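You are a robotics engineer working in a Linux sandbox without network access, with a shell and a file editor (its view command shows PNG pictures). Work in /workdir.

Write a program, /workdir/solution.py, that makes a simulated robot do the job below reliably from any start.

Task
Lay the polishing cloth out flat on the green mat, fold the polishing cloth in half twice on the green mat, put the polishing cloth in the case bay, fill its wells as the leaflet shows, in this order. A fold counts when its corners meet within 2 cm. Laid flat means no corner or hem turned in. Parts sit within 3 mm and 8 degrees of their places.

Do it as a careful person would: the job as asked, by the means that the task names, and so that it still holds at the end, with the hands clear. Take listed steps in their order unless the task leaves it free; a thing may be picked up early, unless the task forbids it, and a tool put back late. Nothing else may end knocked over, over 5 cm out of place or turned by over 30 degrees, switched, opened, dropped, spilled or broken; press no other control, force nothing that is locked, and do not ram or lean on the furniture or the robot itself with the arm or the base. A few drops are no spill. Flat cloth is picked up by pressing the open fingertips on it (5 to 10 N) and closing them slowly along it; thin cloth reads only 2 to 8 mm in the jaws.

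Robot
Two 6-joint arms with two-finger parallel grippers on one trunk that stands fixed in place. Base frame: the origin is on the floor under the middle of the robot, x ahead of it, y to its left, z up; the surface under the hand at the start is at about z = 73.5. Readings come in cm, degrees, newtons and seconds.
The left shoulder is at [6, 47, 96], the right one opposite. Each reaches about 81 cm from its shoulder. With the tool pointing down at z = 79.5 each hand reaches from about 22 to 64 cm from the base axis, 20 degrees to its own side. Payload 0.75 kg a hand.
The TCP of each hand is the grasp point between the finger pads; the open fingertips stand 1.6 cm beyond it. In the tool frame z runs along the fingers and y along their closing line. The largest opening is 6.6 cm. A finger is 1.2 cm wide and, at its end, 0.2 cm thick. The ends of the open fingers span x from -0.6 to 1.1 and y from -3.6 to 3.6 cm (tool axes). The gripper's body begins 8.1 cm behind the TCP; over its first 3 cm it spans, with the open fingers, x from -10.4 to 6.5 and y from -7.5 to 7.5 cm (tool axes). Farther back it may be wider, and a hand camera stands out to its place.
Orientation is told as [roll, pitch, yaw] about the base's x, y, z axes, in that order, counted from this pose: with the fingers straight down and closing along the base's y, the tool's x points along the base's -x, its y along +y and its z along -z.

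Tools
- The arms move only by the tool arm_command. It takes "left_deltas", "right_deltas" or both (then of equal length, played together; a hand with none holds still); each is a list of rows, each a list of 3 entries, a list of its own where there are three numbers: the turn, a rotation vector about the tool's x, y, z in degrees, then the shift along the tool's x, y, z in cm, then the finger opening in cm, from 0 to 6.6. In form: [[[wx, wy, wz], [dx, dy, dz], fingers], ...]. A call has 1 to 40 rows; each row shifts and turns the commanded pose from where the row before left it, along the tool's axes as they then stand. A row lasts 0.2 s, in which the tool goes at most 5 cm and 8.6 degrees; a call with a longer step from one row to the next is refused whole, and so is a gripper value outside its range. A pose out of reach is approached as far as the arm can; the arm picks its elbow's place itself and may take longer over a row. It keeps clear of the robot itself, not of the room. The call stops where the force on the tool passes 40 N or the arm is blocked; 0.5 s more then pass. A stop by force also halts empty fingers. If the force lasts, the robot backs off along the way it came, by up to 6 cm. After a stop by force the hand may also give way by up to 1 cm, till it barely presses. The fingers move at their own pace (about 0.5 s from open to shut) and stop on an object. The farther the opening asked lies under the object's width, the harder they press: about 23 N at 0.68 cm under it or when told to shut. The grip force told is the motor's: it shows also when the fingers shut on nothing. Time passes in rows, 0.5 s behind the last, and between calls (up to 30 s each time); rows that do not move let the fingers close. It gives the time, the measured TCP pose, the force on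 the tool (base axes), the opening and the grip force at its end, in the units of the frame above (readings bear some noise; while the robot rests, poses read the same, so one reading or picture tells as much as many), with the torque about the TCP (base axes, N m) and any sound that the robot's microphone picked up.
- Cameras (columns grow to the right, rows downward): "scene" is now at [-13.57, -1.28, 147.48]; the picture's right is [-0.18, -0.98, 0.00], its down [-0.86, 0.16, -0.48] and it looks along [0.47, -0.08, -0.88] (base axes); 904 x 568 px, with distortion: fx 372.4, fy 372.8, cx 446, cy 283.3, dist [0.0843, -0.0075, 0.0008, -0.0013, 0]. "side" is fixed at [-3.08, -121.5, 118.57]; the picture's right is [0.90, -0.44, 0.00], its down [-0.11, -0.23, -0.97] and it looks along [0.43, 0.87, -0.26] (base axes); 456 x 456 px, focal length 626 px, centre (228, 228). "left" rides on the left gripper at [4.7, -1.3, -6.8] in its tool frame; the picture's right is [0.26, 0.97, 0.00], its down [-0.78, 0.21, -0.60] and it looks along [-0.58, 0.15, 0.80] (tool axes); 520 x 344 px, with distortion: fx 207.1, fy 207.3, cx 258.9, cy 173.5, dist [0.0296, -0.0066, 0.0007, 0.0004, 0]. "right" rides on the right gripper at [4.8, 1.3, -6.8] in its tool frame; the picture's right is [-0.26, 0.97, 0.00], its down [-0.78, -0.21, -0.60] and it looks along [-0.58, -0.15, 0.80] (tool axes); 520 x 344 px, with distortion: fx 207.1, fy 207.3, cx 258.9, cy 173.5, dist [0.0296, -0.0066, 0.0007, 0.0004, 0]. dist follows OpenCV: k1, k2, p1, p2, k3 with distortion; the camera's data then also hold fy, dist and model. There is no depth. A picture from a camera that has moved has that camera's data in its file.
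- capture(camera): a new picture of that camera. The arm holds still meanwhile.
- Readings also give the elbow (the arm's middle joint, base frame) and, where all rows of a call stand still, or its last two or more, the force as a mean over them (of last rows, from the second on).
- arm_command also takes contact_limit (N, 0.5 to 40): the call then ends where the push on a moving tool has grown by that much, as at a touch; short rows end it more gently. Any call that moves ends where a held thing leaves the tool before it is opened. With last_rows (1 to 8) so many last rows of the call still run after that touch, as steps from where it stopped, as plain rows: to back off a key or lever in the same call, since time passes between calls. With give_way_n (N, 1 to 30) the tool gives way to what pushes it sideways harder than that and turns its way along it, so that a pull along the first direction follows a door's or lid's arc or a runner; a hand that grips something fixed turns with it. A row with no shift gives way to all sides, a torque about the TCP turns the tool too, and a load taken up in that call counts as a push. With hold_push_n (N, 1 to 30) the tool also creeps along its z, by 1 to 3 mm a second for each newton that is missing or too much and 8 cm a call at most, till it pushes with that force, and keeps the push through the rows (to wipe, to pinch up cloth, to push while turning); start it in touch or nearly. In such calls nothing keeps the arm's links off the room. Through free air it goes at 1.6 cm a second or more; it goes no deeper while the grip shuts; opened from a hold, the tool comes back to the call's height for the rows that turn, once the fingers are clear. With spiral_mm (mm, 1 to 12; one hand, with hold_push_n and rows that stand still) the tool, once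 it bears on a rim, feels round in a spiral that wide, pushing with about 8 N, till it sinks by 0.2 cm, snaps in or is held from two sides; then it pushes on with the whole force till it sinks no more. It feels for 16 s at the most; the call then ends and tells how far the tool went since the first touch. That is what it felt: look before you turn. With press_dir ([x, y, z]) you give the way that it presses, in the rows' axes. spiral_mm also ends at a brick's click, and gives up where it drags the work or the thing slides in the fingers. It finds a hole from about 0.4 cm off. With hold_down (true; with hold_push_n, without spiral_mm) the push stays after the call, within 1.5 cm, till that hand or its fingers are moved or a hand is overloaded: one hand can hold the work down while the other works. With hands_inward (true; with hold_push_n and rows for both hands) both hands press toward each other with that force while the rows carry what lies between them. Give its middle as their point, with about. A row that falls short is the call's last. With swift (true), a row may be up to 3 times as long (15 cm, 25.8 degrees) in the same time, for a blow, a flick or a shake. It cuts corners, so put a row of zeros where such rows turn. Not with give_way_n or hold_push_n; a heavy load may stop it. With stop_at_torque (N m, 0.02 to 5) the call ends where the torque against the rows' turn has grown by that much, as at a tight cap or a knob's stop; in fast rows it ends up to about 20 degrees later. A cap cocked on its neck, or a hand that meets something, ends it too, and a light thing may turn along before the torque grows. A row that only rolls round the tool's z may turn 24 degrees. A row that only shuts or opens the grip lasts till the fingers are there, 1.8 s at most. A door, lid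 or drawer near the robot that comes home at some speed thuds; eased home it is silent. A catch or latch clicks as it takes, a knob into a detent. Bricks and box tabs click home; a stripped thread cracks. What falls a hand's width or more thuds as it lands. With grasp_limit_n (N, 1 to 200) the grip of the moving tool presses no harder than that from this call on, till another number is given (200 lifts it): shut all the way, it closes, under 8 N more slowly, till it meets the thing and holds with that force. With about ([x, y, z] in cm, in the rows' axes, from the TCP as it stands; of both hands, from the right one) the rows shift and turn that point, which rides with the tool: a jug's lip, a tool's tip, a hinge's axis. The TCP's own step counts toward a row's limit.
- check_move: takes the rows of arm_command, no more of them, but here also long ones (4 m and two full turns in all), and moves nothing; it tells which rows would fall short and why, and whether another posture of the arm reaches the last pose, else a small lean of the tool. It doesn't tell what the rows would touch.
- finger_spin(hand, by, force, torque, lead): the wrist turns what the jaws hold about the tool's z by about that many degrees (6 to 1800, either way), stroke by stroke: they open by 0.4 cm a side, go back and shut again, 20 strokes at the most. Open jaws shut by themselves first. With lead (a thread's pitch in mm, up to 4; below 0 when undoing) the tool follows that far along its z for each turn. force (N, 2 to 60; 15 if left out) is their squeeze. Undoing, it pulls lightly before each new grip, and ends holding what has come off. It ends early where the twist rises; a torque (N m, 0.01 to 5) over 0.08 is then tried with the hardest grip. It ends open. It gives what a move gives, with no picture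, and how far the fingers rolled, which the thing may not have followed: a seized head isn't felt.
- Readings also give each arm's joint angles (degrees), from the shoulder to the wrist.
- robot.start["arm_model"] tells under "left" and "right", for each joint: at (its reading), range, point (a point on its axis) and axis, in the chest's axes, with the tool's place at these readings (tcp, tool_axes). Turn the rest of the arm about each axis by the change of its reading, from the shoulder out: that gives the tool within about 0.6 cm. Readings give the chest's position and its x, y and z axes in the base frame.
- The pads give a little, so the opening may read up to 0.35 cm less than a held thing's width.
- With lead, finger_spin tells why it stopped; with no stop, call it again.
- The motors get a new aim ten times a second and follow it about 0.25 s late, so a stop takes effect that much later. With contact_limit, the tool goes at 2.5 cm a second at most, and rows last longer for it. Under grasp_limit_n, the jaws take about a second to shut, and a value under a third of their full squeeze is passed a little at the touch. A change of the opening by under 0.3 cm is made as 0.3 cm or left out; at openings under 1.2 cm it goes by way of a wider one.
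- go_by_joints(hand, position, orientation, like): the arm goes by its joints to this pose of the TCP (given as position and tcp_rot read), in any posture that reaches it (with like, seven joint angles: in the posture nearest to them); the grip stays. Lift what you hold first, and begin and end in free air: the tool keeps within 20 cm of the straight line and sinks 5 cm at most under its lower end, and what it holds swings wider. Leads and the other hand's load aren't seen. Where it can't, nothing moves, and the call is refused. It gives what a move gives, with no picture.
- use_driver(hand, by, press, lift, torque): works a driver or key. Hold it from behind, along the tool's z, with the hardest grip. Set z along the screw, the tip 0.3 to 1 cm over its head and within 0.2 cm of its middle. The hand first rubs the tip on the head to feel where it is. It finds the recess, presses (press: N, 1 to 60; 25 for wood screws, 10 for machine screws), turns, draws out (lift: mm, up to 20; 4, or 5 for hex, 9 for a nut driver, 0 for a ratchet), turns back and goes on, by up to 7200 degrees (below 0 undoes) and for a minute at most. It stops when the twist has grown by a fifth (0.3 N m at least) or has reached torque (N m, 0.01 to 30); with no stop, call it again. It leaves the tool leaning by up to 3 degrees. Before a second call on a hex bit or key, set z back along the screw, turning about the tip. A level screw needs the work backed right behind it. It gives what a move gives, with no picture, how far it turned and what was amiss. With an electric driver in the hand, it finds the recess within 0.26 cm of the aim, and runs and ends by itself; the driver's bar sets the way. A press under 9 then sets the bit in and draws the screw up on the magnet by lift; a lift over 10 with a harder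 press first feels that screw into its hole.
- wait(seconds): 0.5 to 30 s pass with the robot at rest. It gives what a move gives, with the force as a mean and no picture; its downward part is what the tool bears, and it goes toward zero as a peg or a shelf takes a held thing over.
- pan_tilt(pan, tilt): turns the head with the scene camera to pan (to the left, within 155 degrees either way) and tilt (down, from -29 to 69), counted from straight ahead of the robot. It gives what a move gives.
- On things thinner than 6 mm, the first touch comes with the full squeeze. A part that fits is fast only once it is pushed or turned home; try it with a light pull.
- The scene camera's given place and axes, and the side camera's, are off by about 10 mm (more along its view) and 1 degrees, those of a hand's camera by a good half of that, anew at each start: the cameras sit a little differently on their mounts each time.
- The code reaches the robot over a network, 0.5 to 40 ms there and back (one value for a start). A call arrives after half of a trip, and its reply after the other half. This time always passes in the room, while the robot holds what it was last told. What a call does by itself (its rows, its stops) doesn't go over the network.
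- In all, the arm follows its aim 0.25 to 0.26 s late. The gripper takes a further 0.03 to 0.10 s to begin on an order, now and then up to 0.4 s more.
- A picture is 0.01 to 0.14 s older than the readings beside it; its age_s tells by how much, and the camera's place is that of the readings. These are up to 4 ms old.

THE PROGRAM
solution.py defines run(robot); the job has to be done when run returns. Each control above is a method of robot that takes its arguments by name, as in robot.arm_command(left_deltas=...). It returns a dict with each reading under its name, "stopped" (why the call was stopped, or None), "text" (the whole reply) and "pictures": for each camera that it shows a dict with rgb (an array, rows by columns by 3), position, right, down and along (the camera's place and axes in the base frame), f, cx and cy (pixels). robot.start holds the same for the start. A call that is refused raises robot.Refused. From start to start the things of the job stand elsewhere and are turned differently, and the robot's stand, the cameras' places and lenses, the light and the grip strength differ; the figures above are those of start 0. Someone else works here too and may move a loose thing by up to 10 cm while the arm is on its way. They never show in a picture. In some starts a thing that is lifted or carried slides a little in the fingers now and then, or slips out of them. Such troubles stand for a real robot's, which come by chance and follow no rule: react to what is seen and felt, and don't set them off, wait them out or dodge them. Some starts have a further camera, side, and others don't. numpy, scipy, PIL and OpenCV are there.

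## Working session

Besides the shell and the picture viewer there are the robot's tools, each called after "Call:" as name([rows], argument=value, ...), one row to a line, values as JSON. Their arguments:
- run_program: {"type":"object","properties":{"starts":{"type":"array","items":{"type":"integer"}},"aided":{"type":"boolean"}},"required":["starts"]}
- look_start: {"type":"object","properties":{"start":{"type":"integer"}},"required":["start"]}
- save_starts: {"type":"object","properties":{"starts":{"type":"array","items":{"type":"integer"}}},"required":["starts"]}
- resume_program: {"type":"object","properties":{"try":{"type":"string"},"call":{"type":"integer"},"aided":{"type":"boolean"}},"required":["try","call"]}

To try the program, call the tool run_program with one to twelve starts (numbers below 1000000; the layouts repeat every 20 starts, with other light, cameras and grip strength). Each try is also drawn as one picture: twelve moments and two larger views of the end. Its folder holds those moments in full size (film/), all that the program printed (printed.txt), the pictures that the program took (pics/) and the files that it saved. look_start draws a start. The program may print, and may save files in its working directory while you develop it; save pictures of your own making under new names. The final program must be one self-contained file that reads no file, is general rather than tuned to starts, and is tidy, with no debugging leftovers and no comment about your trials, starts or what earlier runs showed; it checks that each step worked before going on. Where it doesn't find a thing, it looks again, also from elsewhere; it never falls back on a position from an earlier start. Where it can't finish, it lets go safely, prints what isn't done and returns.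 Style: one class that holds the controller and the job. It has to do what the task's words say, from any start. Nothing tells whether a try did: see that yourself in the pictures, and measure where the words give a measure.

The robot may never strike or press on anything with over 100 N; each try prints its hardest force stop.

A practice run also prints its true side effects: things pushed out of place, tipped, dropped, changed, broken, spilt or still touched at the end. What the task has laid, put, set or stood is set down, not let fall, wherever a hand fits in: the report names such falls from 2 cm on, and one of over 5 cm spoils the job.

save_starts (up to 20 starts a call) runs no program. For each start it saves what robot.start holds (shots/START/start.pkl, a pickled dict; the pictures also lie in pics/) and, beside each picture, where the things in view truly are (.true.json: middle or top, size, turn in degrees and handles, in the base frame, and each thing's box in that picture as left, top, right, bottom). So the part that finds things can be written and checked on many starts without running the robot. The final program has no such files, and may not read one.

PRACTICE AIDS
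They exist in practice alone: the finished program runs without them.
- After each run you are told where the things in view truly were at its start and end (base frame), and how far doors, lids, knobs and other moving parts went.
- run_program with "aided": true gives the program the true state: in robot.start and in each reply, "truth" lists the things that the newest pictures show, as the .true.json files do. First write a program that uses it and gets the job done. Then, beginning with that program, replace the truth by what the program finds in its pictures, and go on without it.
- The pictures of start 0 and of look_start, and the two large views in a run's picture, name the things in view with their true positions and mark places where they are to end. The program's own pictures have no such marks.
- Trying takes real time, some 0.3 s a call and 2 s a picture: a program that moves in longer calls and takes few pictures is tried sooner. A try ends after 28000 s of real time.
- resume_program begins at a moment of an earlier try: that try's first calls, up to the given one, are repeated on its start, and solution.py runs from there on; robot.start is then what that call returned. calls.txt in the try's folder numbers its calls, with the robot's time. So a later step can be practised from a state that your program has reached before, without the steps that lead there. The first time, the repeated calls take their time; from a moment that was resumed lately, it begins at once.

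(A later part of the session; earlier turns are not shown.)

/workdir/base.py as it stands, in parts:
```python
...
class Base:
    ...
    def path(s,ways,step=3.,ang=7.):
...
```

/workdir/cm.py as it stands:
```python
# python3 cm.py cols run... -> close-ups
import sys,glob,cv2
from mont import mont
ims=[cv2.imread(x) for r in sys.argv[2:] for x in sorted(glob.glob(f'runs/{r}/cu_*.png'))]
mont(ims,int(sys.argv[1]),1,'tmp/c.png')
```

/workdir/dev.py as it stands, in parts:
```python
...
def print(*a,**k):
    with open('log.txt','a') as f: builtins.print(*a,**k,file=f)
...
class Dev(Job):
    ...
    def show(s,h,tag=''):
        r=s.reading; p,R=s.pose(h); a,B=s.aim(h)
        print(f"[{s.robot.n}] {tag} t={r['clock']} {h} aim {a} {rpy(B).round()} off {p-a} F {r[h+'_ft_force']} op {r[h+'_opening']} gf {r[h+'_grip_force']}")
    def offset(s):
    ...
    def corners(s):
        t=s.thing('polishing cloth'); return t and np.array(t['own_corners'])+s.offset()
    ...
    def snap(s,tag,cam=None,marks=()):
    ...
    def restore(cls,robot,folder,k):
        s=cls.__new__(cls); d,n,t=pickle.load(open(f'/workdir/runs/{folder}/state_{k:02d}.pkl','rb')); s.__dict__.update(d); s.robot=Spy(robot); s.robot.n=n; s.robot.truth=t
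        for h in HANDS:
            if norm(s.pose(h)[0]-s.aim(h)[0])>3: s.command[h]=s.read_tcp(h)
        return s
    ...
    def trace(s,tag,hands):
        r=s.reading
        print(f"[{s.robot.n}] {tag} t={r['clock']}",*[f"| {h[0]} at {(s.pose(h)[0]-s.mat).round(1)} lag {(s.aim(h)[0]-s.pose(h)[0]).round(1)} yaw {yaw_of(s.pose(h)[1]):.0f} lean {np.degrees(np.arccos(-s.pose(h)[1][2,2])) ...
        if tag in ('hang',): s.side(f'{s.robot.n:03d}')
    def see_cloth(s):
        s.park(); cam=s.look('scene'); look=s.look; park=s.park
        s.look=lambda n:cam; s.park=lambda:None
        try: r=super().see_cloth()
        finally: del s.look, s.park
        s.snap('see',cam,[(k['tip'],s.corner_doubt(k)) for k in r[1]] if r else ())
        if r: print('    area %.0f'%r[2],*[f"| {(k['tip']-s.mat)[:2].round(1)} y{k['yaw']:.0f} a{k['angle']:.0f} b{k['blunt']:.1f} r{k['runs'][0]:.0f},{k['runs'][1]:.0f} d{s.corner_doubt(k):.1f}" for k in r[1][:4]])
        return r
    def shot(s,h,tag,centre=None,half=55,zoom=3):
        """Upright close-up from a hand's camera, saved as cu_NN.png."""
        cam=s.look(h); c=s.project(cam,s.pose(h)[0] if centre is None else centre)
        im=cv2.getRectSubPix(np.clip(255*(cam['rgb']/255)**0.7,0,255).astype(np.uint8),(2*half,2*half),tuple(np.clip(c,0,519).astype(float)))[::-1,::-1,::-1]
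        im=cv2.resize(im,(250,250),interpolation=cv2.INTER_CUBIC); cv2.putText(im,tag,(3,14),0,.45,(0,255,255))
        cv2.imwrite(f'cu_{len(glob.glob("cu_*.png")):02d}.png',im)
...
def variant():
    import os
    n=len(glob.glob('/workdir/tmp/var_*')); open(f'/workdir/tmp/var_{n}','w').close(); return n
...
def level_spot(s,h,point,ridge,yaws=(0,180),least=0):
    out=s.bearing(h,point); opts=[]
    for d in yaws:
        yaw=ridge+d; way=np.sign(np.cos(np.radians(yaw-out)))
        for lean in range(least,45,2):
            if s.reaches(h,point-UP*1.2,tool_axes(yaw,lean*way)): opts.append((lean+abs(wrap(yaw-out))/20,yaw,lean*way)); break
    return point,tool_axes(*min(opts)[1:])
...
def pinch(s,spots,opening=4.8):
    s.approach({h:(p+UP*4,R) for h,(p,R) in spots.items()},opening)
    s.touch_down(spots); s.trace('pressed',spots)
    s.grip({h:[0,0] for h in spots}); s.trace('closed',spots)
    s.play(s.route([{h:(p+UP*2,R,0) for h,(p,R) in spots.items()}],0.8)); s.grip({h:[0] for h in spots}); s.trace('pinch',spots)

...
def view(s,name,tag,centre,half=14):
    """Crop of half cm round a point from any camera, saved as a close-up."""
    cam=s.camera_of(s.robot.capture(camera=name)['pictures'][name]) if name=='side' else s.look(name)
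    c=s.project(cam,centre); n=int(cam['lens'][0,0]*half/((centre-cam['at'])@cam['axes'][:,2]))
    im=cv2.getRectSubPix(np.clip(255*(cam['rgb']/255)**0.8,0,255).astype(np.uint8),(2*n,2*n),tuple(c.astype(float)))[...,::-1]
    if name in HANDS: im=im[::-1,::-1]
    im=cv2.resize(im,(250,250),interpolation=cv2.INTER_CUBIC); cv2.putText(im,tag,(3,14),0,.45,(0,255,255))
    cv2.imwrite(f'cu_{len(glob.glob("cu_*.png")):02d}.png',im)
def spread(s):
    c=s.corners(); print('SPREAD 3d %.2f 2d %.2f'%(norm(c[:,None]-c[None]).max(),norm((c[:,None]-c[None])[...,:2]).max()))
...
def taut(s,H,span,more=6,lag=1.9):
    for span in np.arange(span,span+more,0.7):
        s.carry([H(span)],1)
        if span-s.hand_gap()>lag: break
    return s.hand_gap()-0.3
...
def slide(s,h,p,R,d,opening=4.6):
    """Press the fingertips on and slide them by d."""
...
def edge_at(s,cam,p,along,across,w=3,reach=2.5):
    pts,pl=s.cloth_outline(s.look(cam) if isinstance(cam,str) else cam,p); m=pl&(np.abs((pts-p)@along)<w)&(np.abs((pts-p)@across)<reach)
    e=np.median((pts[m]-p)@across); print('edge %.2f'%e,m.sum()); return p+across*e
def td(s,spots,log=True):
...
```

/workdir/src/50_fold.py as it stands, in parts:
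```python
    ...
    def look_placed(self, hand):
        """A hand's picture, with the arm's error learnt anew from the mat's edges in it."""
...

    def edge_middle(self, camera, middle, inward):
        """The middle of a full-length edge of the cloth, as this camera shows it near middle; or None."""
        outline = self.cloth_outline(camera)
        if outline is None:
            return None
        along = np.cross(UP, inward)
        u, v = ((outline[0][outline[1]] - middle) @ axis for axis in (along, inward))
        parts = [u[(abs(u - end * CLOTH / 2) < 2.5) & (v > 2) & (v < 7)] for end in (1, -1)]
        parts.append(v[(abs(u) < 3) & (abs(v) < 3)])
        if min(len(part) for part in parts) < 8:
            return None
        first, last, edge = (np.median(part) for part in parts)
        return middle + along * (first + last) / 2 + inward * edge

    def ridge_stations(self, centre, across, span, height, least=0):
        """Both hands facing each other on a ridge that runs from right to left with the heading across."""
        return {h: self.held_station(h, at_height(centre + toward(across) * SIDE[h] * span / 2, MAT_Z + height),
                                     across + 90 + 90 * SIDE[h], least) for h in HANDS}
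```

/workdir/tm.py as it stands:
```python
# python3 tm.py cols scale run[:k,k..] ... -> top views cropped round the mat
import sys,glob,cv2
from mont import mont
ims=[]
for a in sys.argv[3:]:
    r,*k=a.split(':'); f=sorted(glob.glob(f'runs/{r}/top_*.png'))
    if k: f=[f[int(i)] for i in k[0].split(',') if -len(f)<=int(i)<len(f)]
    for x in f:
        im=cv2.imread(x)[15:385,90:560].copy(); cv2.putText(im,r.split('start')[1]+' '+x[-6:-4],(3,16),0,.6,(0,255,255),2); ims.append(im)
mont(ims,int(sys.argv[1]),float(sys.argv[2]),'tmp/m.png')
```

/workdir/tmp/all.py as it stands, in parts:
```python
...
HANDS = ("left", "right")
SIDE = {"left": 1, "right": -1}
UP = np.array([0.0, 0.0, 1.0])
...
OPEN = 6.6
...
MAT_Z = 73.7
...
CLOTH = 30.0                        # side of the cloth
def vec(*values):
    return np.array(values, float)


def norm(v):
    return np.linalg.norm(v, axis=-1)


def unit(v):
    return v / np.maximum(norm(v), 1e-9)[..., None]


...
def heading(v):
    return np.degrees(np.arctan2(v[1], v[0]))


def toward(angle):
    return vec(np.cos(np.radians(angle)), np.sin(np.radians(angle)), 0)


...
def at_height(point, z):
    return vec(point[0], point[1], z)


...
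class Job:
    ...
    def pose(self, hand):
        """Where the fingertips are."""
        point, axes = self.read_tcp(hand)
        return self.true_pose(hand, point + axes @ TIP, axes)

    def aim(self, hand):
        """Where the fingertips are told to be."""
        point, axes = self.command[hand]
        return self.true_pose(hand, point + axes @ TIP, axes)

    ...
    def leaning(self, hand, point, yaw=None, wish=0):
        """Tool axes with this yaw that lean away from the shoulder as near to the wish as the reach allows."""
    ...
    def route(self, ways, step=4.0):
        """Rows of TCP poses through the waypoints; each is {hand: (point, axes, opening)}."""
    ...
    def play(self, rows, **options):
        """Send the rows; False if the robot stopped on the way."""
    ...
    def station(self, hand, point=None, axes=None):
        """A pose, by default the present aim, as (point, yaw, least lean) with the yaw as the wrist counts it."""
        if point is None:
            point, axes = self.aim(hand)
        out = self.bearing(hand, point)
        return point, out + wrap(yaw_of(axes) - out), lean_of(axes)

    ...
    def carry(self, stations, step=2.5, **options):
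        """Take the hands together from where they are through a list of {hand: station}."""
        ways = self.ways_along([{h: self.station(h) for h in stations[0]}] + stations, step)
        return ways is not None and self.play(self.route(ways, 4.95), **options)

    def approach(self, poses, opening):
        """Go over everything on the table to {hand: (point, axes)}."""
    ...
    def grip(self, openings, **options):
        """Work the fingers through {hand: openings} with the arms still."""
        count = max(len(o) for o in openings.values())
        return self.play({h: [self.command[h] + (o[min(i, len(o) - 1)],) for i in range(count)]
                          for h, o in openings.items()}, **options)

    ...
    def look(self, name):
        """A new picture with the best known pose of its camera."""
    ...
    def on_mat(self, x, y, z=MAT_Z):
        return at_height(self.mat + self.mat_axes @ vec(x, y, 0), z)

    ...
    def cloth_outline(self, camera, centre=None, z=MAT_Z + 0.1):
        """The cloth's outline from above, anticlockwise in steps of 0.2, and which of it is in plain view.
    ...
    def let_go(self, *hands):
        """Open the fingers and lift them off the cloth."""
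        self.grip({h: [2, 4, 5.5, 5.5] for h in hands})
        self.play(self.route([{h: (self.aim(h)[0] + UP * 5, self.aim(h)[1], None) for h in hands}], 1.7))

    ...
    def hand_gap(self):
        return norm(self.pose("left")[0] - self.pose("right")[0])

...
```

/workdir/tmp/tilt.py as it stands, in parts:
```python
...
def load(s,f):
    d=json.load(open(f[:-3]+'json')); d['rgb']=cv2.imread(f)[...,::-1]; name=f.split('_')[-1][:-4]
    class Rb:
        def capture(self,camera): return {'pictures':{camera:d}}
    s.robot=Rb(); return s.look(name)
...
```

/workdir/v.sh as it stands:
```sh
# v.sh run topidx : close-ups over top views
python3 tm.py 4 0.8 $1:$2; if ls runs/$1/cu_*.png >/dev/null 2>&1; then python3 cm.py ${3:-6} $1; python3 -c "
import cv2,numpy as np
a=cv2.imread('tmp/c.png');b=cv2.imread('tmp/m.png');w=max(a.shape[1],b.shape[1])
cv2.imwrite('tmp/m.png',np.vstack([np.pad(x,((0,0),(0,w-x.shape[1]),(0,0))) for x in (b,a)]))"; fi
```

```bash
cd /workdir; cat > plan1.py <<'EOF'
import numpy as np, pickle
U=np.array([0,0,1.]); SH={'left':np.array([6,47,96.]),'right':np.array([6,-47,96.])}
def tw(a): a=np.radians(a); return np.stack([np.cos(a),np.sin(a),0*a],-1)
def ok(h,p,d,margin=2.4):
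    w=p-21.6*d-SH[h]; sp=np.linalg.norm(w,axis=-1); out=np.linalg.norm(w[...,:2],axis=-1)
    rise=np.arctan2(out,w[...,2])-np.arccos(np.clip((30.6**2+sp**2-900)/(2*30.6*sp),-1,1))
    return (sp<60.6-margin)&(np.degrees(rise)<81.3-margin)
L=np.arange(0,70,2.)
def lean(h,p,dirn=None):
    """least lean; natural if dirn None else along +-dirn (signed)"""
    b=p-SH[h]; b[2]=0; b/=np.linalg.norm(b)
    sg=1
    if dirn is not None: sg=np.sign(b@dirn) or 1; b=dirn*sg
    d=np.sin(np.radians(L))[:,None]*b-np.cos(np.radians(L))[:,None]*U
    g=ok(h,p,d); return sg*(L[g.argmax()] if g.any() else 99)
if __name__=='__main__':
  for mx,my in sorted({(51,6),(51,16),(46,11),(46,6),(51,1),(56,16),(51,-4),(46,1),(51,11),(46,16)}):
    M=np.array([mx,my,73.7]); res=[]
    for psi in range(0,181,15):
      a=tw(psi); best=None
      for way in (1,-1):
        n=tw(psi+90)*way
        ex=np.abs(a)*14.9+np.abs(n)*7.5
        for cx in np.linspace(-(18.5-ex[0]),18.5-ex[0],7):
          for cy in np.linspace(-(18.5-ex[1]),18.5-ex[1],9):
            c=M+np.array([cx,cy,0]); Q=c+n*7.5
            l1=[lean(h,Q+a*s*14+U*0.5) for h,s in (('left',1),('right',-1))]
            l0=[lean(h,Q-n*17+a*s*14+U*15) for h,s in (('left',1),('right',-1))]
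            for sw in (1,-1):
              r=tw(psi+90)*sw   # from right to left
              if r[1]<-0.3: continue
              l2=[lean(h,c+r*s*6.7-U*1.2,r) for h,s in (('left',1),('right',-1))]
              clash=l2[0]*-1+l2[1]   # >0 : V opens upward
              cost=max(max(l1)-5,max(l0)-18,max(np.abs(l2)))
              if best is None or cost<best[0]: best=(cost,way,round(cx,1),round(cy,1),'hem:'+('R' if sw*way>0 else 'L'),l0,l1,l2)
      res.append((psi,best))
    print((mx,my),' '.join(f'{p}:{b[0]:.0f}' for p,b in res))
    for p,b in sorted(res,key=lambda r:r[1][0])[:2]: print('     ',p,[x if isinstance(x,str) else np.array(x).tolist() for x in b])
EOF
python3 plan1.py; python3 -c "
import pickle,numpy as np
L=pickle.load(open('tmp/layouts.pkl','rb'))
np.set_printoptions(precision=0,suppress=True,linewidth=200)
for k in (L.items() if isinstance(L,dict) else enumerate(L)): print(str(k).replace('array','').replace(' ','')[:330])"
```

```text
(46, 1) 0:21 15:22 30:26 45:99 60:20 75:6 90:0 105:0 120:6 135:22 150:26 165:22 180:20
      90 [0.0, 1, -11.0, -3.6, 'hem:R', [0.0, 0.0], [0.0, 0.0], [-0.0, -0.0]]
      105 [0.0, 1, -7.4, 1.6, 'hem:L', [0.0, 10.0], [0.0, 0.0], [0.0, 0.0]]
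(46, 6) 0:21 15:22 30:26 45:99 60:99 75:10 90:0 105:0 120:10 135:24 150:32 165:32 180:26
      90 [0.0, 1, -11.0, -3.6, 'hem:L', [0.0, 0.0], [0.0, 0.0], [0.0, 0.0]]
      105 [0.0, 1, -7.4, -2.2, 'hem:L', [0.0, 12.0], [0.0, 0.0], [0.0, 0.0]]
(46, 11) 0:19 15:20 30:99 45:99 60:99 75:99 90:6 105:8 120:20 135:36 150:46 165:48 180:38
      90 [6.0, 1, -11.0, -3.6, 'hem:L', [0.0, 0.0], [0.0, 0.0], [0.0, 6.0]]
      105 [8.0, 1, -7.4, -2.2, 'hem:L', [0.0, 20.0], [0.0, 0.0], [0.0, 8.0]]
(46, 16) 0:20 15:26 30:99 45:99 60:99 75:99 90:99 105:36 120:32 135:81 150:81 165:81 180:81
      0 [20.0, 1, -3.6, -8.2, 'hem:R', [38.0, 0.0], [4.0, 22.0], [-0.0, 8.0]]
      15 [26.0, 1, -2.2, -7.4, 'hem:R', [36.0, 0.0], [0.0, 14.0], [-0.0, 26.0]]
(51, -4) 0:32 15:42 30:81 45:99 60:22 75:6 90:4 105:22 120:99 135:99 150:99 165:46 180:29
      90 [4.0, 1, -11.0, -0.9, 'hem:R', [4.0, 0.0], [0.0, 0.0], [-4.0, -2.0]]
      75 [6.0, 1, -7.4, -1.6, 'hem:R', [24.0, 0.0], [0.0, 0.0], [-6.0, -6.0]]
(51, 1) 0:28 15:44 30:99 45:99 60:99 75:20 90:4 105:16 120:99 135:99 150:81 165:44 180:29
      90 [4.0, 1, -11.0, 3.6, 'hem:L', [0.0, 4.0], [0.0, 0.0], [4.0, 2.0]]
      105 [16.0, 1, -7.4, 2.2, 'hem:L', [0.0, 20.0], [0.0, 0.0], [16.0, 0.0]]
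(51, 6) 0:28 15:46 30:99 45:99 60:99 75:99 90:4 105:8 120:24 135:50 150:81 165:50 180:38
      90 [4.0, 1, -11.0, -1.8, 'hem:L', [0.0, 4.0], [0.0, 0.0], [4.0, 0.0]]
      105 [8.0, 1, -7.4, -0.5, 'hem:L', [0.0, 24.0], [0.0, 0.0], [8.0, 6.0]]
(51, 11) 0:30 15:42 30:99 45:99 60:99 75:99 90:20 105:18 120:32 135:81 150:81 165:81 180:81
      105 [18.0, 1, -7.4, -2.2, 'hem:L', [0.0, 30.0], [0.0, 0.0], [0.0, 18.0]]
      90 [20.0, 1, -11.0, -3.6, 'hem:L', [0.0, 8.0], [0.0, 0.0], [0.0, 20.0]]
(51, 16) 0:30 15:99 30:99 45:99 60:99 75:99 90:99 105:99 120:46 135:81 150:81 165:81 180:81
      0 [30.0, 1, -3.6, -8.2, 'hem:R', [48.0, 0.0], [16.0, 28.0], [-0.0, 20.0]]
      120 [46.0, 1, -4.6, -1.8, 'hem:L', [0.0, 64.0], [0.0, 8.0], [0.0, 32.0]]
(56, 16) 0:81 15:99 30:99 45:99 60:99 75:99 90:99 105:99 120:81 135:81 150:94 165:94 180:94
      0 [81, 1, -3.6, -11.0, 'hem:R', [99.0, 0.0], [34.0, 28.0], [-2.0, 30.0]]
      120 [81, 1, -4.6, -1.8, 'hem:L', [0.0, 99.0], [0.0, 18.0], [6.0, 48.0]]
(0,(([51.,6.,74.]),[('swabtube',([-18.,-23.,4.]),[2.3,2.3,7.6]),('greasepot',([-10.,-27.,2.]),[3.7,3.7,3.6]),('dustblower',([-10.,-33.,4.]),[3.8,3.6,8.8]),('lensspray',([-18.,-34.,4.]),[2.8,2.8,8.8]),('dustingbrush',([-9.,-39.,3.]),[2.0,1.9,7.2]),('colourfilter',([-14.,-44.,1.]),[3.2,3.2,3.2]),('colourfilter',([-2.,-56.,1.]),[3.
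(1,(([51.,16.,74.]),[('colourfilter',([-10.,-24.,1.]),[3.2,3.2,3.2]),('swabtube',([-17.,-26.,4.]),[2.3,2.3,7.6]),('dustblower',([-10.,-31.,4.]),[3.8,3.6,8.8]),('dustingbrush',([-19.,-34.,3.]),[2.0,1.9,7.2]),('greasepot',([-13.,-38.,2.]),[3.7,3.7,3.6]),('colourfilter',([-16.,-44.,1.]),[3.2,3.2,3.2]),('lensspray',([-9.,-46.,4.]),[
(2,(([46.,11.,74.]),[('greasepot',([-19.,-23.,2.]),[3.7,3.7,3.6]),('colourfilter',([-11.,-30.,1.]),[3.2,3.2,3.2]),('dustblower',([-11.,-36.,4.]),[3.8,3.6,8.8]),('dustingbrush',([-13.,-42.,3.]),[2.0,1.9,7.2]),('lensspray',([-19.,-43.,4.]),[2.8,2.8,8.8]),('colourfilter',([-11.,-48.,1.]),[3.2,3.2,3.2]),('swabtube',([-6.,-56.,4.]),[
(3,(([46.,6.,74.]),[('dustblower',([-10.,-24.,4.]),[3.8,3.6,8.8]),('colourfilter',([-18.,-26.,1.]),[3.2,3.2,3.2]),('lensspray',([-12.,-34.,4.]),[2.8,2.8,8.8]),('colourfilter',([-19.,-38.,1.]),[3.2,3.2,3.2]),('swabtube',([-9.,-40.,4.]),[2.3,2.3,7.6]),('dustingbrush',([-14.,-49.,3.]),[2.0,1.9,7.2]),('greasepot',([-5.,-55.,2.]),[3.
(4,(([51.,1.,74.]),[('greasepot',([-17.,-21.,2.]),[3.7,3.7,3.6]),('dustingbrush',([-12.,-27.,3.]),[2.0,1.9,7.2]),('colourfilter',([-18.,-32.,1.]),[3.2,3.2,3.2]),('dustblower',([-12.,-33.,4.]),[3.8,3.6,8.8]),('colourfilter',([-18.,-40.,1.]),[3.2,3.2,3.2]),('swabtube',([-10.,-41.,4.]),[2.3,2.3,7.6]),('lensspray',([-19.,-46.,4.]),[
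(5,(([56.,16.,74.]),[('lensspray',([-12.,-27.,4.]),[2.8,2.8,8.8]),('dustblower',([-17.,-29.,4.]),[3.8,3.6,8.8]),('greasepot',([-18.,-36.,2.]),[3.7,3.7,3.6]),('swabtube',([-13.,-38.,4.]),[2.3,2.3,7.6]),('colourfilter',([-10.,-44.,1.]),[3.2,3.2,3.2]),('colourfilter',([-19.,-45.,1.]),[3.2,3.2,3.2]),('dustingbrush',([-8.,-55.,3.]),[
(6,(([46.,6.,74.]),[('dustingbrush',([-13.,-23.,3.]),[2.0,1.9,7.2]),('swabtube',([-19.,-24.,4.]),[2.3,2.3,7.6]),('colourfilter',([-17.,-29.,1.]),[3.2,3.2,3.2]),('greasepot',([-10.,-36.,2.]),[3.7,3.7,3.6]),('lensspray',([-19.,-43.,4.]),[2.8,2.8,8.8]),('dustblower',([-10.,-45.,4.]),[3.8,3.6,8.8]),('colourfilter',([-3.,-55.,1.]),[3
(7,(([51.,-4.,74.]),[('swabtube',([-20.,-22.,4.]),[2.3,2.3,7.6]),('greasepot',([-14.,-24.,2.]),[3.7,3.7,3.6]),('dustblower',([-9.,-31.,4.]),[3.8,3.6,8.8]),('colourfilter',([-16.,-36.,1.]),[3.2,3.2,3.2]),('colourfilter',([-11.,-37.,1.]),[3.2,3.2,3.2]),('lensspray',([-18.,-42.,4.]),[2.8,2.8,8.8]),('dustingbrush',([-18.,-47.,3.]),[
(8,(([46.,1.,74.]),[('greasepot',([-11.,-24.,2.]),[3.7,3.7,3.6]),('dustingbrush',([-16.,-25.,3.]),[2.0,1.9,7.2]),('colourfilter',([-12.,-30.,1.]),[3.2,3.2,3.2]),('lensspray',([-10.,-37.,4.]),[2.8,2.8,8.8]),('colourfilter',([-17.,-42.,1.]),[3.2,3.2,3.2]),('dustblower',([-10.,-46.,4.]),[3.8,3.6,8.8]),('swabtube',([-8.,-55.,4.]),[2
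(9,(([46.,6.,74.]),[('dustblower',([-10.,-21.,4.]),[3.8,3.6,8.8]),('dustingbrush',([-17.,-22.,3.]),[2.0,1.9,7.2]),('colourfilter',([-14.,-27.,1.]),[3.2,3.2,3.2]),('greasepot',([-12.,-34.,2.]),[3.7,3.7,3.6]),('lensspray',([-17.,-43.,4.]),[2.8,2.8,8.8]),('colourfilter',([-16.,-48.,1.]),[3.2,3.2,3.2]),('swabtube',([-9.,-50.,4.]),[2
(10,(([46.,11.,74.]),[('lensspray',([-8.,-21.,4.]),[2.8,2.8,8.8]),('colourfilter',([-17.,-26.,1.]),[3.2,3.2,3.2]),('dustblower',([-11.,-27.,4.]),[3.8,3.6,8.8]),('greasepot',([-16.,-33.,2.]),[3.7,3.7,3.6]),('dustingbrush',([-18.,-40.,3.]),[2.0,1.9,7.2]),('colourfilter',([-12.,-43.,1.]),[3.2,3.2,3.2]),('swabtube',([-10.,-48.,4.]),
(11,(([51.,11.,74.]),[('dustingbrush',([-9.,-25.,3.]),[2.0,1.9,7.2]),('lensspray',([-12.,-32.,4.]),[2.8,2.8,8.8]),('colourfilter',([-16.,-39.,1.]),[3.2,3.2,3.2]),('dustblower',([-10.,-42.,4.]),[3.8,3.6,8.8]),('colourfilter',([-19.,-48.,1.]),[3.2,3.2,3.2]),('swabtube',([-8.,-53.,4.]),[2.3,2.3,7.6]),('greasepot',([-1.,-55.,2.]),[3
(12,(([51.,11.,74.]),[('dustingbrush',([-9.,-24.,3.]),[2.0,1.9,7.2]),('colourfilter',([-16.,-27.,1.]),[3.2,3.2,3.2]),('dustblower',([-9.,-31.,4.]),[3.8,3.6,8.8]),('greasepot',([-18.,-36.,2.]),[3.7,3.7,3.6]),('colourfilter',([-16.,-44.,1.]),[3.2,3.2,3.2]),('lensspray',([-10.,-46.,4.]),[2.8,2.8,8.8]),('swabtube',([-0.,-55.,4.]),[2
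(13,(([51.,11.,74.]),[('colourfilter',([-9.,-22.,1.]),[3.2,3.2,3.2]),('greasepot',([-19.,-23.,2.]),[3.7,3.7,3.6]),('dustblower',([-8.,-28.,4.]),[3.8,3.6,8.8]),('lensspray',([-14.,-34.,4.]),[2.8,2.8,8.8]),('dustingbrush',([-16.,-47.,3.]),[2.0,1.9,7.2]),('colourfilter',([-11.,-49.,1.]),[3.2,3.2,3.2]),('swabtube',([3.,-55.,4.]),[2.
(14,(([46.,16.,74.]),[('swabtube',([-11.,-22.,4.]),[2.3,2.3,7.6]),('dustblower',([-16.,-29.,4.]),[3.8,3.6,8.8]),('lensspray',([-9.,-32.,4.]),[2.8,2.8,8.8]),('greasepot',([-16.,-37.,2.]),[3.7,3.7,3.6]),('dustingbrush',([-11.,-40.,3.]),[2.0,1.9,7.2]),('colourfilter',([-17.,-44.,1.]),[3.2,3.2,3.2]),('colourfilter',([-9.,-48.,1.]),[
(15,(([51.,11.,74.]),[('dustblower',([-16.,-21.,4.]),[3.8,3.6,8.8]),('greasepot',([-11.,-29.,2.]),[3.7,3.7,3.6]),('colourfilter',([-19.,-32.,1.]),[3.2,3.2,3.2]),('dustingbrush',([-15.,-40.,3.]),[2.0,1.9,7.2]),('lensspray',([-10.,-42.,4.]),[2.8,2.8,8.8]),('swabtube',([-14.,-48.,4.]),[2.3,2.3,7.6]),('colourfilter',([-6.,-56.,1.]),
(16,(([51.,6.,74.]),[('colourfilter',([-10.,-22.,1.]),[3.2,3.2,3.2]),('lensspray',([-10.,-30.,4.]),[2.8,2.8,8.8]),('dustingbrush',([-18.,-33.,3.]),[2.0,1.9,7.2]),('dustblower',([-10.,-39.,4.]),[3.8,3.6,8.8]),('greasepot',([-19.,-40.,2.]),[3.7,3.7,3.6]),('swabtube',([-9.,-46.,4.]),[2.3,2.3,7.6]),('colourfilter',([8.,-55.,1.]),[3.
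(17,(([46.,6.,74.]),[('lensspray',([-19.,-22.,4.]),[2.8,2.8,8.8]),('greasepot',([-12.,-24.,2.]),[3.7,3.7,3.6]),('colourfilter',([-9.,-30.,1.]),[3.2,3.2,3.2]),('swabtube',([-15.,-35.,4.]),[2.3,2.3,7.6]),('dustblower',([-14.,-42.,4.]),[3.8,3.6,8.8]),('dustingbrush',([-7.,-45.,3.]),[2.0,1.9,7.2]),('colourfilter',([-18.,-48.,1.]),[3
(18,(([51.,1.,74.]),[('colourfilter',([-14.,-23.,1.]),[3.2,3.2,3.2]),('dustingbrush',([-18.,-28.,3.]),[2.0,1.9,7.2]),('dustblower',([-11.,-31.,4.]),[3.8,3.6,8.8]),('swabtube',([-20.,-34.,4.]),[2.3,2.3,7.6]),('lensspray',([-8.,-38.,4.]),[2.8,2.8,8.8]),('greasepot',([-18.,-39.,2.]),[3.7,3.7,3.6]),('colourfilter',([-16.,-47.,1.]),[
(19,(([51.,1.,74.]),[('colourfilter',([-14.,-23.,1.]),[3.2,3.2,3.2]),('lensspray',([-18.,-30.,4.]),[2.8,2.8,8.8]),('dustingbrush',([-9.,-31.,3.]),[2.0,1.9,7.2]),('colourfilter',([-20.,-36.,1.]),[3.2,3.2,3.2]),('dustblower',([-12.,-38.,4.]),[3.8,3.6,8.8]),('greasepot',([-12.,-46.,2.]),[3.7,3.7,3.6]),('swabtube',([-21.,-52.,4.]),[
```

```bash
cd /workdir; rm -f tmp/var_*; python3 - <<'EOF'
import re
p='src/50_fold.py'; s=open(p).read()
a=s.index('    def edge_middle'); b=s.index('    def ridge_stations')
s=s[:a]+'''    def edge_middle(self, camera, middle, inward, slack_ahead=0.5):
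        """The middle of a full-length edge of the cloth, as this camera shows it near middle; or None.

        What the edge lacks of its length lies in waves; slack_ahead is their share beyond the middle.
        """
        outline = self.cloth_outline(camera)
        if outline is None:
            return None
        along = np.cross(UP, inward)
        along *= np.sign(along[0])
        u, v = ((outline[0][outline[1]] - middle) @ axis for axis in (along, inward))
        near = v[(abs(u) < 3) & (abs(v) < 3)]
        if len(near) < 8:
            return None
        v = v - np.median(near)
        ends = [u[(abs(u - end * CLOTH / 2) < 3) & (v > 1.2) & (v < 4.5)] for end in (1, -1)]
        if min(len(end) for end in ends) < 6:
            return None
        far, close = (np.median(end) for end in ends)
        self.trace("edge %.2f" % (far - close), [])
        slack = max(0, CLOTH + 0.2 - (far - close))
        return middle + along * ((far + close) / 2 + slack * (slack_ahead - 0.5)) + inward * np.median(near)

'''+s[b:]
open(p,'w').write(s)
EOF
cat >> dev.py <<'EOF'
def fold1(s):
    o,cs,A=s.see_cloth(); T=lambda x,y:near(cs,s.on_mat(x,y))['tip']; c=s.corners()
    m={h:(T(-15,15*SIDE[h])+T(15,15*SIDE[h]))/2 for h in HANDS}; ac=unit(m['left']-m['right']); inw={h:-ac*SIDE[h] for h in HANDS}
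    s.approach({h:(m[h]+UP*14,s.leaning(h,m[h]+UP*14,heading(inw[h]))) for h in HANDS},OPEN)
    for h in HANDS:
        e=s.edge_middle(s.look_placed(h),m[h],inw[h],0.1); print(h,'head',m[h]-s.mat,'hand',e-s.mat); m[h]=e
    sp={h:s.level_spot(h,m[h]+inw[h]*1.0,heading(inw[h])) for h in HANDS}
    pinch(s,sp); s.grip_turn={h:0 for h in HANDS}
    c=(m['left']+m['right'])/2; g=s.hand_gap(); H=s.ridge_stations
    s.carry([H(c,heading(ac),g,8),H(c,heading(ac),g,17)],1.5)
    n=vec(-1,0,0); Q=vec(max(s.mat[0]-17,33),np.clip(2,s.mat[1]-3,s.mat[1]+3),0)
    s.carry([H(Q-n*13,90,g,17,20)],2)
    span=taut(s,lambda sp:H(Q-n*13,90,sp,16.5,20),g); print('gap',g,'span',span); s.snap('hung')
    print(s.carry([H(Q-n*19,90,span,15.5,20),H(Q-n*10,90,span,8,20),H(Q-n*4,90,span,3,10),H(Q,90,span,1,0)],3.5))
    s.trace('laid',HANDS)
    s.let_go(*HANDS)
    r=s.see_cloth(); c=s.corners(); print('off',c[0]-c[3],c[1]-c[2]); return r
EOF
cat > solution.py <<'EOF'
import sys; sys.path.insert(0,'/workdir')
from dev import *
from dev import print
def run(robot):
    s=Dev.restore(robot,'015_start0',5)
    fold1(s)
EOF
```

```text
(no output)
```

Call:
resume_program(try="015_start0", call=117, aided=true)

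```text
start 0: the program ran to its end; ended at 203 s after 30 calls; force stops 0; side effects: none; picture: runs/050_start0/film.png
truly, at the start (base frame, cm): polishing cloth middle [51.6, 38.3, 74.9], its own corners [[55.9, 45.3, 72.0], [48.5, 39.7, 73.6], [42.5, 30.1, 73.6], [62.6, 35.6, 73.6]], 27% lying open; green mat top [51.0, 6.0, 73.7], turned -90.0 degrees; case bay top [56.5, -25.0, 73.9], turned -90.0 degrees; lens spray middle [32.7, -27.9, 77.9], turned 76.0 degrees; dust blower middle [41.3, -27.2, 77.9], turned -83.0 degrees; swab tube middle [33.1, -17.2, 77.3], turned -169.0 degrees; dusting brush middle [42.0, -33.4, 77.1], turned -109.0 degrees; grease pot middle [41.3, -20.6, 75.3], turned 159.0 degrees; colour filter middle [36.6, -38.0, 75.1], turned -121.0 degrees; colour filter middle [49.2, -49.6, 75.1], turned 172.0 degrees; optics care case middle [56.5, -30.0, 74.7], turned -90.0 degrees; narrow copper plate middle [37.0, -49.5, 74.9], turned -90.0 degrees; wide copper plate middle [37.0, -54.5, 74.9], turned -90.0 degrees; plate rest middle [37.0, -58.5, 74.1], turned 0.0 degrees; wide copper plate middle [37.0, -61.3, 74.9], turned -90.0 degrees; lower cell frame middle [47.0, -60.0, 74.1], turned -90.0 degrees
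truly, at the end (base frame, cm): polishing cloth middle [40.2, 3.0, 73.9], its own corners [[47.1, 18.1, 73.9], [47.2, -11.4, 73.8], [47.3, -11.8, 74.6], [46.9, 17.7, 74.7]], 52% lying open; green mat top [51.0, 6.0, 73.7], turned -90.0 degrees; case bay top [56.5, -25.0, 73.9], turned -90.0 degrees; lens spray middle [32.7, -27.9, 77.9], turned 76.0 degrees; dust blower middle [41.3, -27.2, 77.9], turned -83.0 degrees; swab tube middle [33.1, -17.2, 77.3], turned -169.0 degrees; dusting brush middle [42.0, -33.4, 77.1], turned -109.0 degrees; grease pot middle [41.3, -20.6, 75.3], turned 159.0 degrees; colour filter middle [36.6, -38.0, 75.1], turned -121.0 degrees; colour filter middle [49.2, -49.6, 75.1], turned 172.0 degrees; narrow copper plate middle [37.0, -49.5, 74.9], turned -90.0 degrees; wide copper plate middle [37.0, -54.5, 74.9], turned -90.0 degrees; plate rest middle [37.0, -58.5, 74.1], turned 0.0 degrees; wide copper plate middle [37.0, -61.3, 74.9], turned -90.0 degrees; narrow copper plate middle [37.0, -66.7, 74.9], turned -90.0 degrees; lower cell frame middle [47.0, -60.0, 74.1], turned -90.0 degrees
```

```bash
cd /workdir; r=$(ls runs | tail -1); cut -c1-260 runs/$r/log.txt; sh v.sh $r -3,-2,-1
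```

```text
[119] SNAP 6 see t=166.5 [[-16.9, 13.1, 1.1], [-16.0, -15.3, 0.3], [13.7, -15.1, 0.5], [11.4, 14.6, 0.5]] top 75.2 open 0.96
    area 842 | [ 14.1 -15. ] y136 a88 b0.2 r31,32 d0.0 | [12.1 14.8] y-133 a87 b0.4 r32,32 d0.3 | [-15.6 -15.9] y46 a86 b0.5 r32,32 d0.5 | [-15.9  13.7] y-55 a70 b0.4 r32,4 d1.3
[121] edge 28.05 t=170.0
left head [-1.87 14.25  0.1 ] hand [-3.06 13.51  0.1 ]
[122] edge 29.72 t=170.0
right head [ -0.76 -15.46   0.1 ] hand [ -1.1 -15.5   0.1]
[130] pressed t=177.2 | l at [-3.2 12.6  0.2] lag [ 0.   0.4 -0.8] yaw -88 lean 0 F [-8.0, 5.9, 10.3] op 4.77 gf 0.1 | r at [ -1.  -14.6   0.2] lag [-0.4  0.2 -0.7] yaw 92 lean 2 F [-7.2, -6.1, 9.1] op 4.83 gf 0.2
[131] closed t=182.9 | l at [-2.8 12.5  0.2] lag [-0.3  0.5 -0.8] yaw -88 lean 1 F [-5.6, 3.0, 7.3] op 0.29 gf 3.4 | r at [ -1.  -14.3   0.2] lag [-0.4 -0.2 -0.7] yaw 92 lean 2 F [-10.7, -9.3, 7.2] op 0.3 gf 3.5
[133] pinch t=184.9 | l at [-3.3 12.8  1.1] lag [ 0.3 -0.2  1. ] yaw -88 lean 1 F [4.8, -1.9, -5.9] op 0.29 gf 3.1 | r at [ -1.6 -14.9   0.4] lag [0.4 0.4 1.7] yaw 92 lean 1 F [1.3, 1.4, -5.5] op 0.29 gf 3.1
gap 27.6963133535123 span 28.65887769108127
[142] SNAP 7 hung t=193.5 [[-4.5, 11.9, 2.5], [-5.2, -17.1, 2.2], [-3.8, -17.7, 2.4], [-4.0, 11.5, 2.9]] top 90.8 open 0.06
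True
[143] laid t=196.3 | l at [-17.   10.9   1.5] lag [-0.   0.4 -0.5] yaw -90 lean 1 F [-3.7, 3.6, 2.6] op 0.29 gf 2.7 | r at [-16.9 -17.    1.3] lag [-0.1 -0.3 -0.3] yaw 91 lean 1 F [-5.7, -4.7, 2.8] op 0.29 gf 4.0
[147] SNAP 8 see t=202.5 [[-3.9, 12.1, 0.2], [-3.8, -17.4, 0.1], [-3.7, -17.8, 0.9], [-4.1, 11.7, 1.0]] top 74.7 open 0.52
    area 452 | [ -3.2 -17.9] y135 a91 b0.0 r32,16 d0.1 | [-18.4 -18. ] y43 a85 b0.5 r17,32 d0.6 | [-3.1 12.3] y-135 a83 b0.6 r17,32 d0.9 | [-18.8  11.9] y-43 a87 b0.7 r32,17 d1.0
off [ 0.2  0.4 -0.8] [-0.1  0.4 -0.8]
```

View /workdir/tmp/m.png

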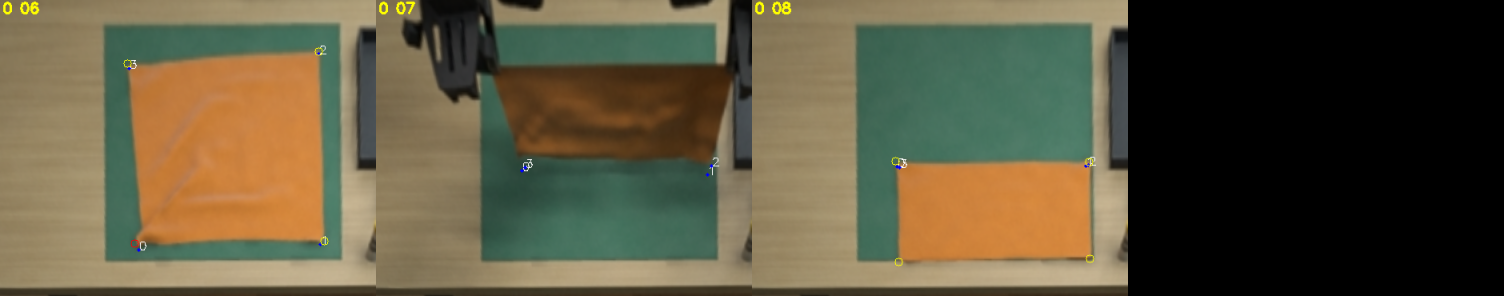

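```bash
cd /workdir; rm -f tmp/var_*; cat >> dev.py <<'EOF'
def save_pic(s,cam,tag):
    pickle.dump((dict(cam,rgb=np.clip(cam['rgb'],0,255).astype(np.uint8)),s.mat,s.mat_axes,s.corners(),s.reading[cam['name']+'_opening'] if cam['name'] in HANDS else 0),open(f'pic_{tag}.pkl','wb'))
def fold2_pinch(s,cs,d=2.2,inset=0.2,rin=0.9,op=4.6):
    o=np.mean([k['tip'] for k in cs[:4]],0); T=lambda x,y:near(cs,o+vec(x,y,0))['tip']
    hem=(T(7,15)+T(7,-15))/2; fold=(T(-7,15)+T(-7,-15))/2; ax=unit(hem-fold); psi=heading(ax); along=np.cross(UP,ax)
    S=lambda p:s.level_spot('left',p,psi,10); Rr=lambda p:s.level_spot('right',p,psi,24)
    s.approach({'right':(fold+UP*12,Rr(fold)[1]),'left':(hem+UP*12,S(hem)[1])},OPEN)
    cam={h:s.look_placed(h) for h in HANDS}
    for h in HANDS: save_pic(s,cam[h],h+'0')
    c=s.corners(); print('true hem',c.mean(0)-s.mat,'head',hem-s.mat,fold-s.mat)
    def middle(cam,m,inward):
        pts,pl=s.cloth_outline(cam); u,v=((pts[pl]-m)@a for a in (along,inward))
        e=[np.median(u[(abs(u-k*15)<3)&(v>2)&(v<7)]) for k in (1,-1)]; ed=np.median(v[(abs(u)<3)&(abs(v)<3)]); print('  ends',np.round(e,2),round(ed,2))
        return m+along*np.mean(e)+inward*ed
    hem=middle(cam['left'],hem,-ax); fold=middle(cam['right'],fold,ax); print('hand',hem-s.mat,fold-s.mat)
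    s.play(s.route([{'right':(fold+UP*5-ax*3,Rr(fold)[1],op),'left':(hem+UP*5,S(hem)[1],op)}],3))
    slide(s,'left',*S(hem-ax*1.6),-ax*d,op)
    s.play(s.route([{'right':(fold+UP*4,Rr(fold)[1],op),'left':(hem+UP*4,S(hem)[1],op)},{'left':(None,None,None)}],3))
    cam=s.look('left'); save_pic(s,cam,'slid')
    sp={'left':S(edge_at(s,cam,hem,along,ax)-ax*inset),'right':Rr(edge_at(s,'right',fold,along,ax)+ax*rin)}
    td(s,sp,False); s.trace('pressed',HANDS); s.shot('left','pressed',half=90);  s.shot('right','pressed',half=90)
    s.grip({k:[0,0] for k in HANDS}); s.play(s.route([{k:(p+UP*3,R,0) for k,(p,R) in sp.items()}],0.8)); s.trace('up',HANDS); s.shot('left','up',half=90); s.shot('right','up',half=90); s.snap('both')
    s.grip_turn={'left':180,'right':0}
    return (s.pose('left')[0]+s.pose('right')[0])/2,psi
def fold2_lay(s,c,psi,lean=35,ridge=90):
    g=s.hand_gap(); H=s.ridge_stations
    st={k:s.station(k) for k in HANDS}
    up=lambda z:{k:(at_height(st[k][0],MAT_Z+z),st[k][1],st[k][2]) for k in HANDS}
    n=toward(ridge+90); Q=vec(max(s.mat[0]-15,33),np.clip(0,s.mat[1]-9,s.mat[1]+9),0)
    s.play(s.route([{k:(s.aim(k)[0]+UP*14,s.aim(k)[1],None) for k in HANDS}],1.5)); s.trace('lifted',HANDS)
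    print(s.carry([H(Q-n*13,ridge,g,17,lean)],1.5))
    span=taut(s,lambda sp:H(Q-n*13,ridge,sp,17,lean),g,3,1.2); print('gap',g,'span',span)
    s.snap('hung'); view(s,'side','hung',at_height(Q-n*13,MAT_Z+9),12)
    print(s.carry([H(Q-n*20,ridge,span,15.5,lean),H(Q-n*11,ridge,span,8,lean),H(Q-n*5,ridge,span,3.5,lean),H(Q,ridge,span,1.3,lean)],3))
    s.trace('laid',HANDS); view(s,'side','laid',at_height(Q-n*5,MAT_Z+2),12); s.snap('laid')
    s.grip({h:[1,2,2] for h in HANDS})
    s.play(s.route([{k:(s.aim(k)[0]-s.aim(k)[1][:,2]*5,s.aim(k)[1],None) for k in HANDS},{k:(s.aim(k)[0]-s.aim(k)[1][:,2]*5+vec(0,SIDE[k]*5,8),s.aim(k)[1],None) for k in HANDS}],2))
    r=s.see_cloth(); spread(s); view(s,'side','end',at_height(Q-n*5,MAT_Z+2),12); return r
EOF
cat > solution.py <<'EOF'
import sys; sys.path.insert(0,'/workdir')
from dev import *
from dev import print
def run(robot):
    s=Dev.restore(robot,'050_start0',8); v=variant()
    o,cs,A=s.see_cloth()
    c,psi=fold2_pinch(s,cs)
    fold2_lay(s,c,psi)
EOF
```

```text
(no output)
```

Call:
resume_program(try="050_start0", call=147, aided=true)

```text
start 0: the program crashed; ended at 208 s after 5 calls; force stops 0; side effects: none; picture: runs/051_start0/film.png
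truly, at the start (base frame, cm): polishing cloth middle [51.6, 38.3, 74.9], its own corners [[55.9, 45.3, 72.0], [48.5, 39.7, 73.6], [42.5, 30.1, 73.6], [62.6, 35.6, 73.6]], 27% lying open; green mat top [51.0, 6.0, 73.7], turned -90.0 degrees; case bay top [56.5, -25.0, 73.9], turned -90.0 degrees; lens spray middle [32.7, -27.9, 77.9], turned 76.0 degrees; dust blower middle [41.3, -27.2, 77.9], turned -83.0 degrees; swab tube middle [33.1, -17.2, 77.3], turned -169.0 degrees; dusting brush middle [42.0, -33.4, 77.1], turned -109.0 degrees; grease pot middle [41.3, -20.6, 75.3], turned 159.0 degrees; colour filter middle [36.6, -38.0, 75.1], turned -121.0 degrees; colour filter middle [49.2, -49.6, 75.1], turned 172.0 degrees; optics care case middle [56.5, -30.0, 74.7], turned -90.0 degrees; narrow copper plate middle [37.0, -49.5, 74.9], turned -90.0 degrees; wide copper plate middle [37.0, -54.5, 74.9], turned -90.0 degrees; plate rest middle [37.0, -58.5, 74.1], turned 0.0 degrees; wide copper plate middle [37.0, -61.3, 74.9], turned -90.0 degrees; lower cell frame middle [47.0, -60.0, 74.1], turned -90.0 degrees
truly, at the end (base frame, cm): polishing cloth middle [40.2, 3.0, 73.9], its own corners [[47.1, 18.1, 73.9], [47.2, -11.4, 73.8], [47.3, -11.8, 74.6], [46.9, 17.7, 74.7]], 52% lying open; green mat top [51.0, 6.0, 73.7], turned -90.0 degrees; case bay top [56.5, -25.0, 73.9], turned -90.0 degrees; lens spray middle [32.7, -27.9, 77.9], turned 76.0 degrees; dust blower middle [41.3, -27.2, 77.9], turned -83.0 degrees; swab tube middle [33.1, -17.2, 77.3], turned -169.0 degrees; dusting brush middle [42.0, -33.4, 77.1], turned -109.0 degrees; grease pot middle [41.3, -20.6, 75.3], turned 159.0 degrees; colour filter middle [36.6, -38.0, 75.1], turned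 -121.0 degrees; colour filter middle [49.2, -49.6, 75.1], turned 172.0 degrees; optics care case middle [56.5, -30.0, 74.7], turned -90.0 degrees; leaflet middle [85.7, -16.8, 86.8], turned -86.0 degrees
  return _methods._mean(a, axis=axis, dtype=dtype,
  ret = ret.dtype.type(ret / rcount)
Traceback (most recent call last):
  File "solution.py", line 7, in run
    c,psi=fold2_pinch(s,cs)
          ~~~~~~~~~~~^^^^^^
  File "/workdir/dev.py", line 212, in fold2_pinch
    s.play(s.route([{'right':(fold+UP*5-ax*3,Rr(fold)[1],op),'left':(hem+UP*5,S(hem)[1],op)}],3))
                                                                              ~~~~~~^^^
TypeError: 'NoneType' object is not subscriptable
```

```bash
cd /workdir; r=$(ls runs | tail -1); cut -c1-260 runs/$r/log.txt; sh v.sh $r -4,-3,-2,-1 7
```

```text
[149] SNAP 9 see t=203.5 [[-3.9, 12.1, 0.2], [-3.8, -17.4, 0.1], [-3.7, -17.8, 0.9], [-4.1, 11.7, 1.0]] top 74.7 open 0.52
    area 451 | [ -3.2 -17.9] y135 a91 b0.0 r32,16 d0.1 | [-18.4 -18. ] y43 a86 b0.5 r17,32 d0.6 | [-18.7  11.9] y-44 a88 b0.7 r32,17 d0.9 | [-3.1 12.3] y-135 a83 b0.6 r17,32 d0.9
true hem [-3.87 -2.85  0.55] head [-3.15 -2.8   0.1 ] [-18.53  -3.07   0.1 ]
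  ends [14.97   nan] 0.45
  ends [ 15.25 -15.  ] 0.27
hand [nan nan nan] [-18.26  -2.94   0.1 ]
```

View /workdir/tmp/m.png

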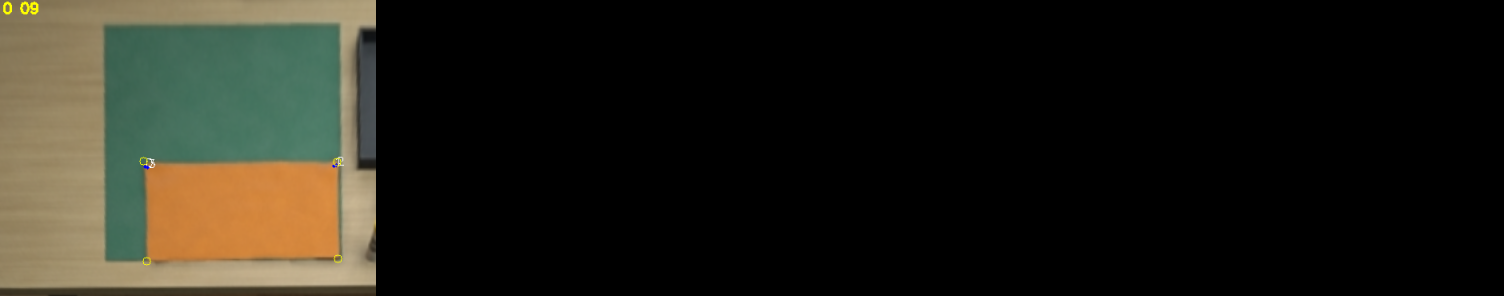

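```bash
cd /workdir; rm -f tmp/var_*; python3 - <<'EOF'
s=open('dev.py').read()
s=s.replace("    hem=middle(cam['left'],hem,-ax); fold=middle(cam['right'],fold,ax); print('hand',hem-s.mat,fold-s.mat)\n","    hem=edge_at(s,cam['left'],hem,along,ax); fold=edge_at(s,cam['right'],fold,along,ax); print('hand',hem-s.mat,fold-s.mat)\n")
open('dev.py','w').write(s)
EOF
```

```text
(no output)
```

Call:
resume_program(try="050_start0", call=147, aided=true)

```text
start 0: the program ran to its end; ended at 262 s after 60 calls; force stops 0; side effects: none; picture: runs/052_start0/film.png
truly, at the start (base frame, cm): polishing cloth middle [51.6, 38.3, 74.9], its own corners [[55.9, 45.3, 72.0], [48.5, 39.7, 73.6], [42.5, 30.1, 73.6], [62.6, 35.6, 73.6]], 27% lying open; green mat top [51.0, 6.0, 73.7], turned -90.0 degrees; case bay top [56.5, -25.0, 73.9], turned -90.0 degrees; lens spray middle [32.7, -27.9, 77.9], turned 76.0 degrees; dust blower middle [41.3, -27.2, 77.9], turned -83.0 degrees; swab tube middle [33.1, -17.2, 77.3], turned -169.0 degrees; dusting brush middle [42.0, -33.4, 77.1], turned -109.0 degrees; grease pot middle [41.3, -20.6, 75.3], turned 159.0 degrees; colour filter middle [36.6, -38.0, 75.1], turned -121.0 degrees; colour filter middle [49.2, -49.6, 75.1], turned 172.0 degrees; optics care case middle [56.5, -30.0, 74.7], turned -90.0 degrees; narrow copper plate middle [37.0, -49.5, 74.9], turned -90.0 degrees; wide copper plate middle [37.0, -54.5, 74.9], turned -90.0 degrees; plate rest middle [37.0, -58.5, 74.1], turned 0.0 degrees; wide copper plate middle [37.0, -61.3, 74.9], turned -90.0 degrees; lower cell frame middle [47.0, -60.0, 74.1], turned -90.0 degrees
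truly, at the end (base frame, cm): polishing cloth middle [41.3, -0.5, 74.6], its own corners [[47.0, 8.0, 74.0], [46.8, 7.7, 74.2], [44.7, 8.8, 74.2], [48.2, 3.2, 73.8]], 25% lying open; green mat top [51.0, 6.0, 73.7], turned -90.0 degrees; case bay top [56.5, -25.0, 73.9], turned -90.0 degrees; lens spray middle [32.7, -27.9, 77.9], turned 76.0 degrees; dust blower middle [41.3, -27.2, 77.9], turned -83.0 degrees; swab tube middle [33.1, -17.2, 77.3], turned -169.0 degrees; dusting brush middle [42.0, -33.4, 77.1], turned -109.0 degrees; grease pot middle [41.3, -20.6, 75.3], turned 159.0 degrees; colour filter middle [36.6, -38.0, 75.1], turned -121.0 degrees; colour filter middle [49.2, -49.6, 75.1], turned 172.0 degrees; narrow copper plate middle [37.0, -49.5, 74.9], turned -90.0 degrees; wide copper plate middle [37.0, -54.5, 74.9], turned -90.0 degrees; plate rest middle [37.0, -58.5, 74.1], turned 0.0 degrees; wide copper plate middle [37.0, -61.3, 74.9], turned -90.0 degrees; narrow copper plate middle [37.0, -66.7, 74.9], turned -90.0 degrees; lower cell frame middle [47.0, -60.0, 74.1], turned -90.0 degrees
```

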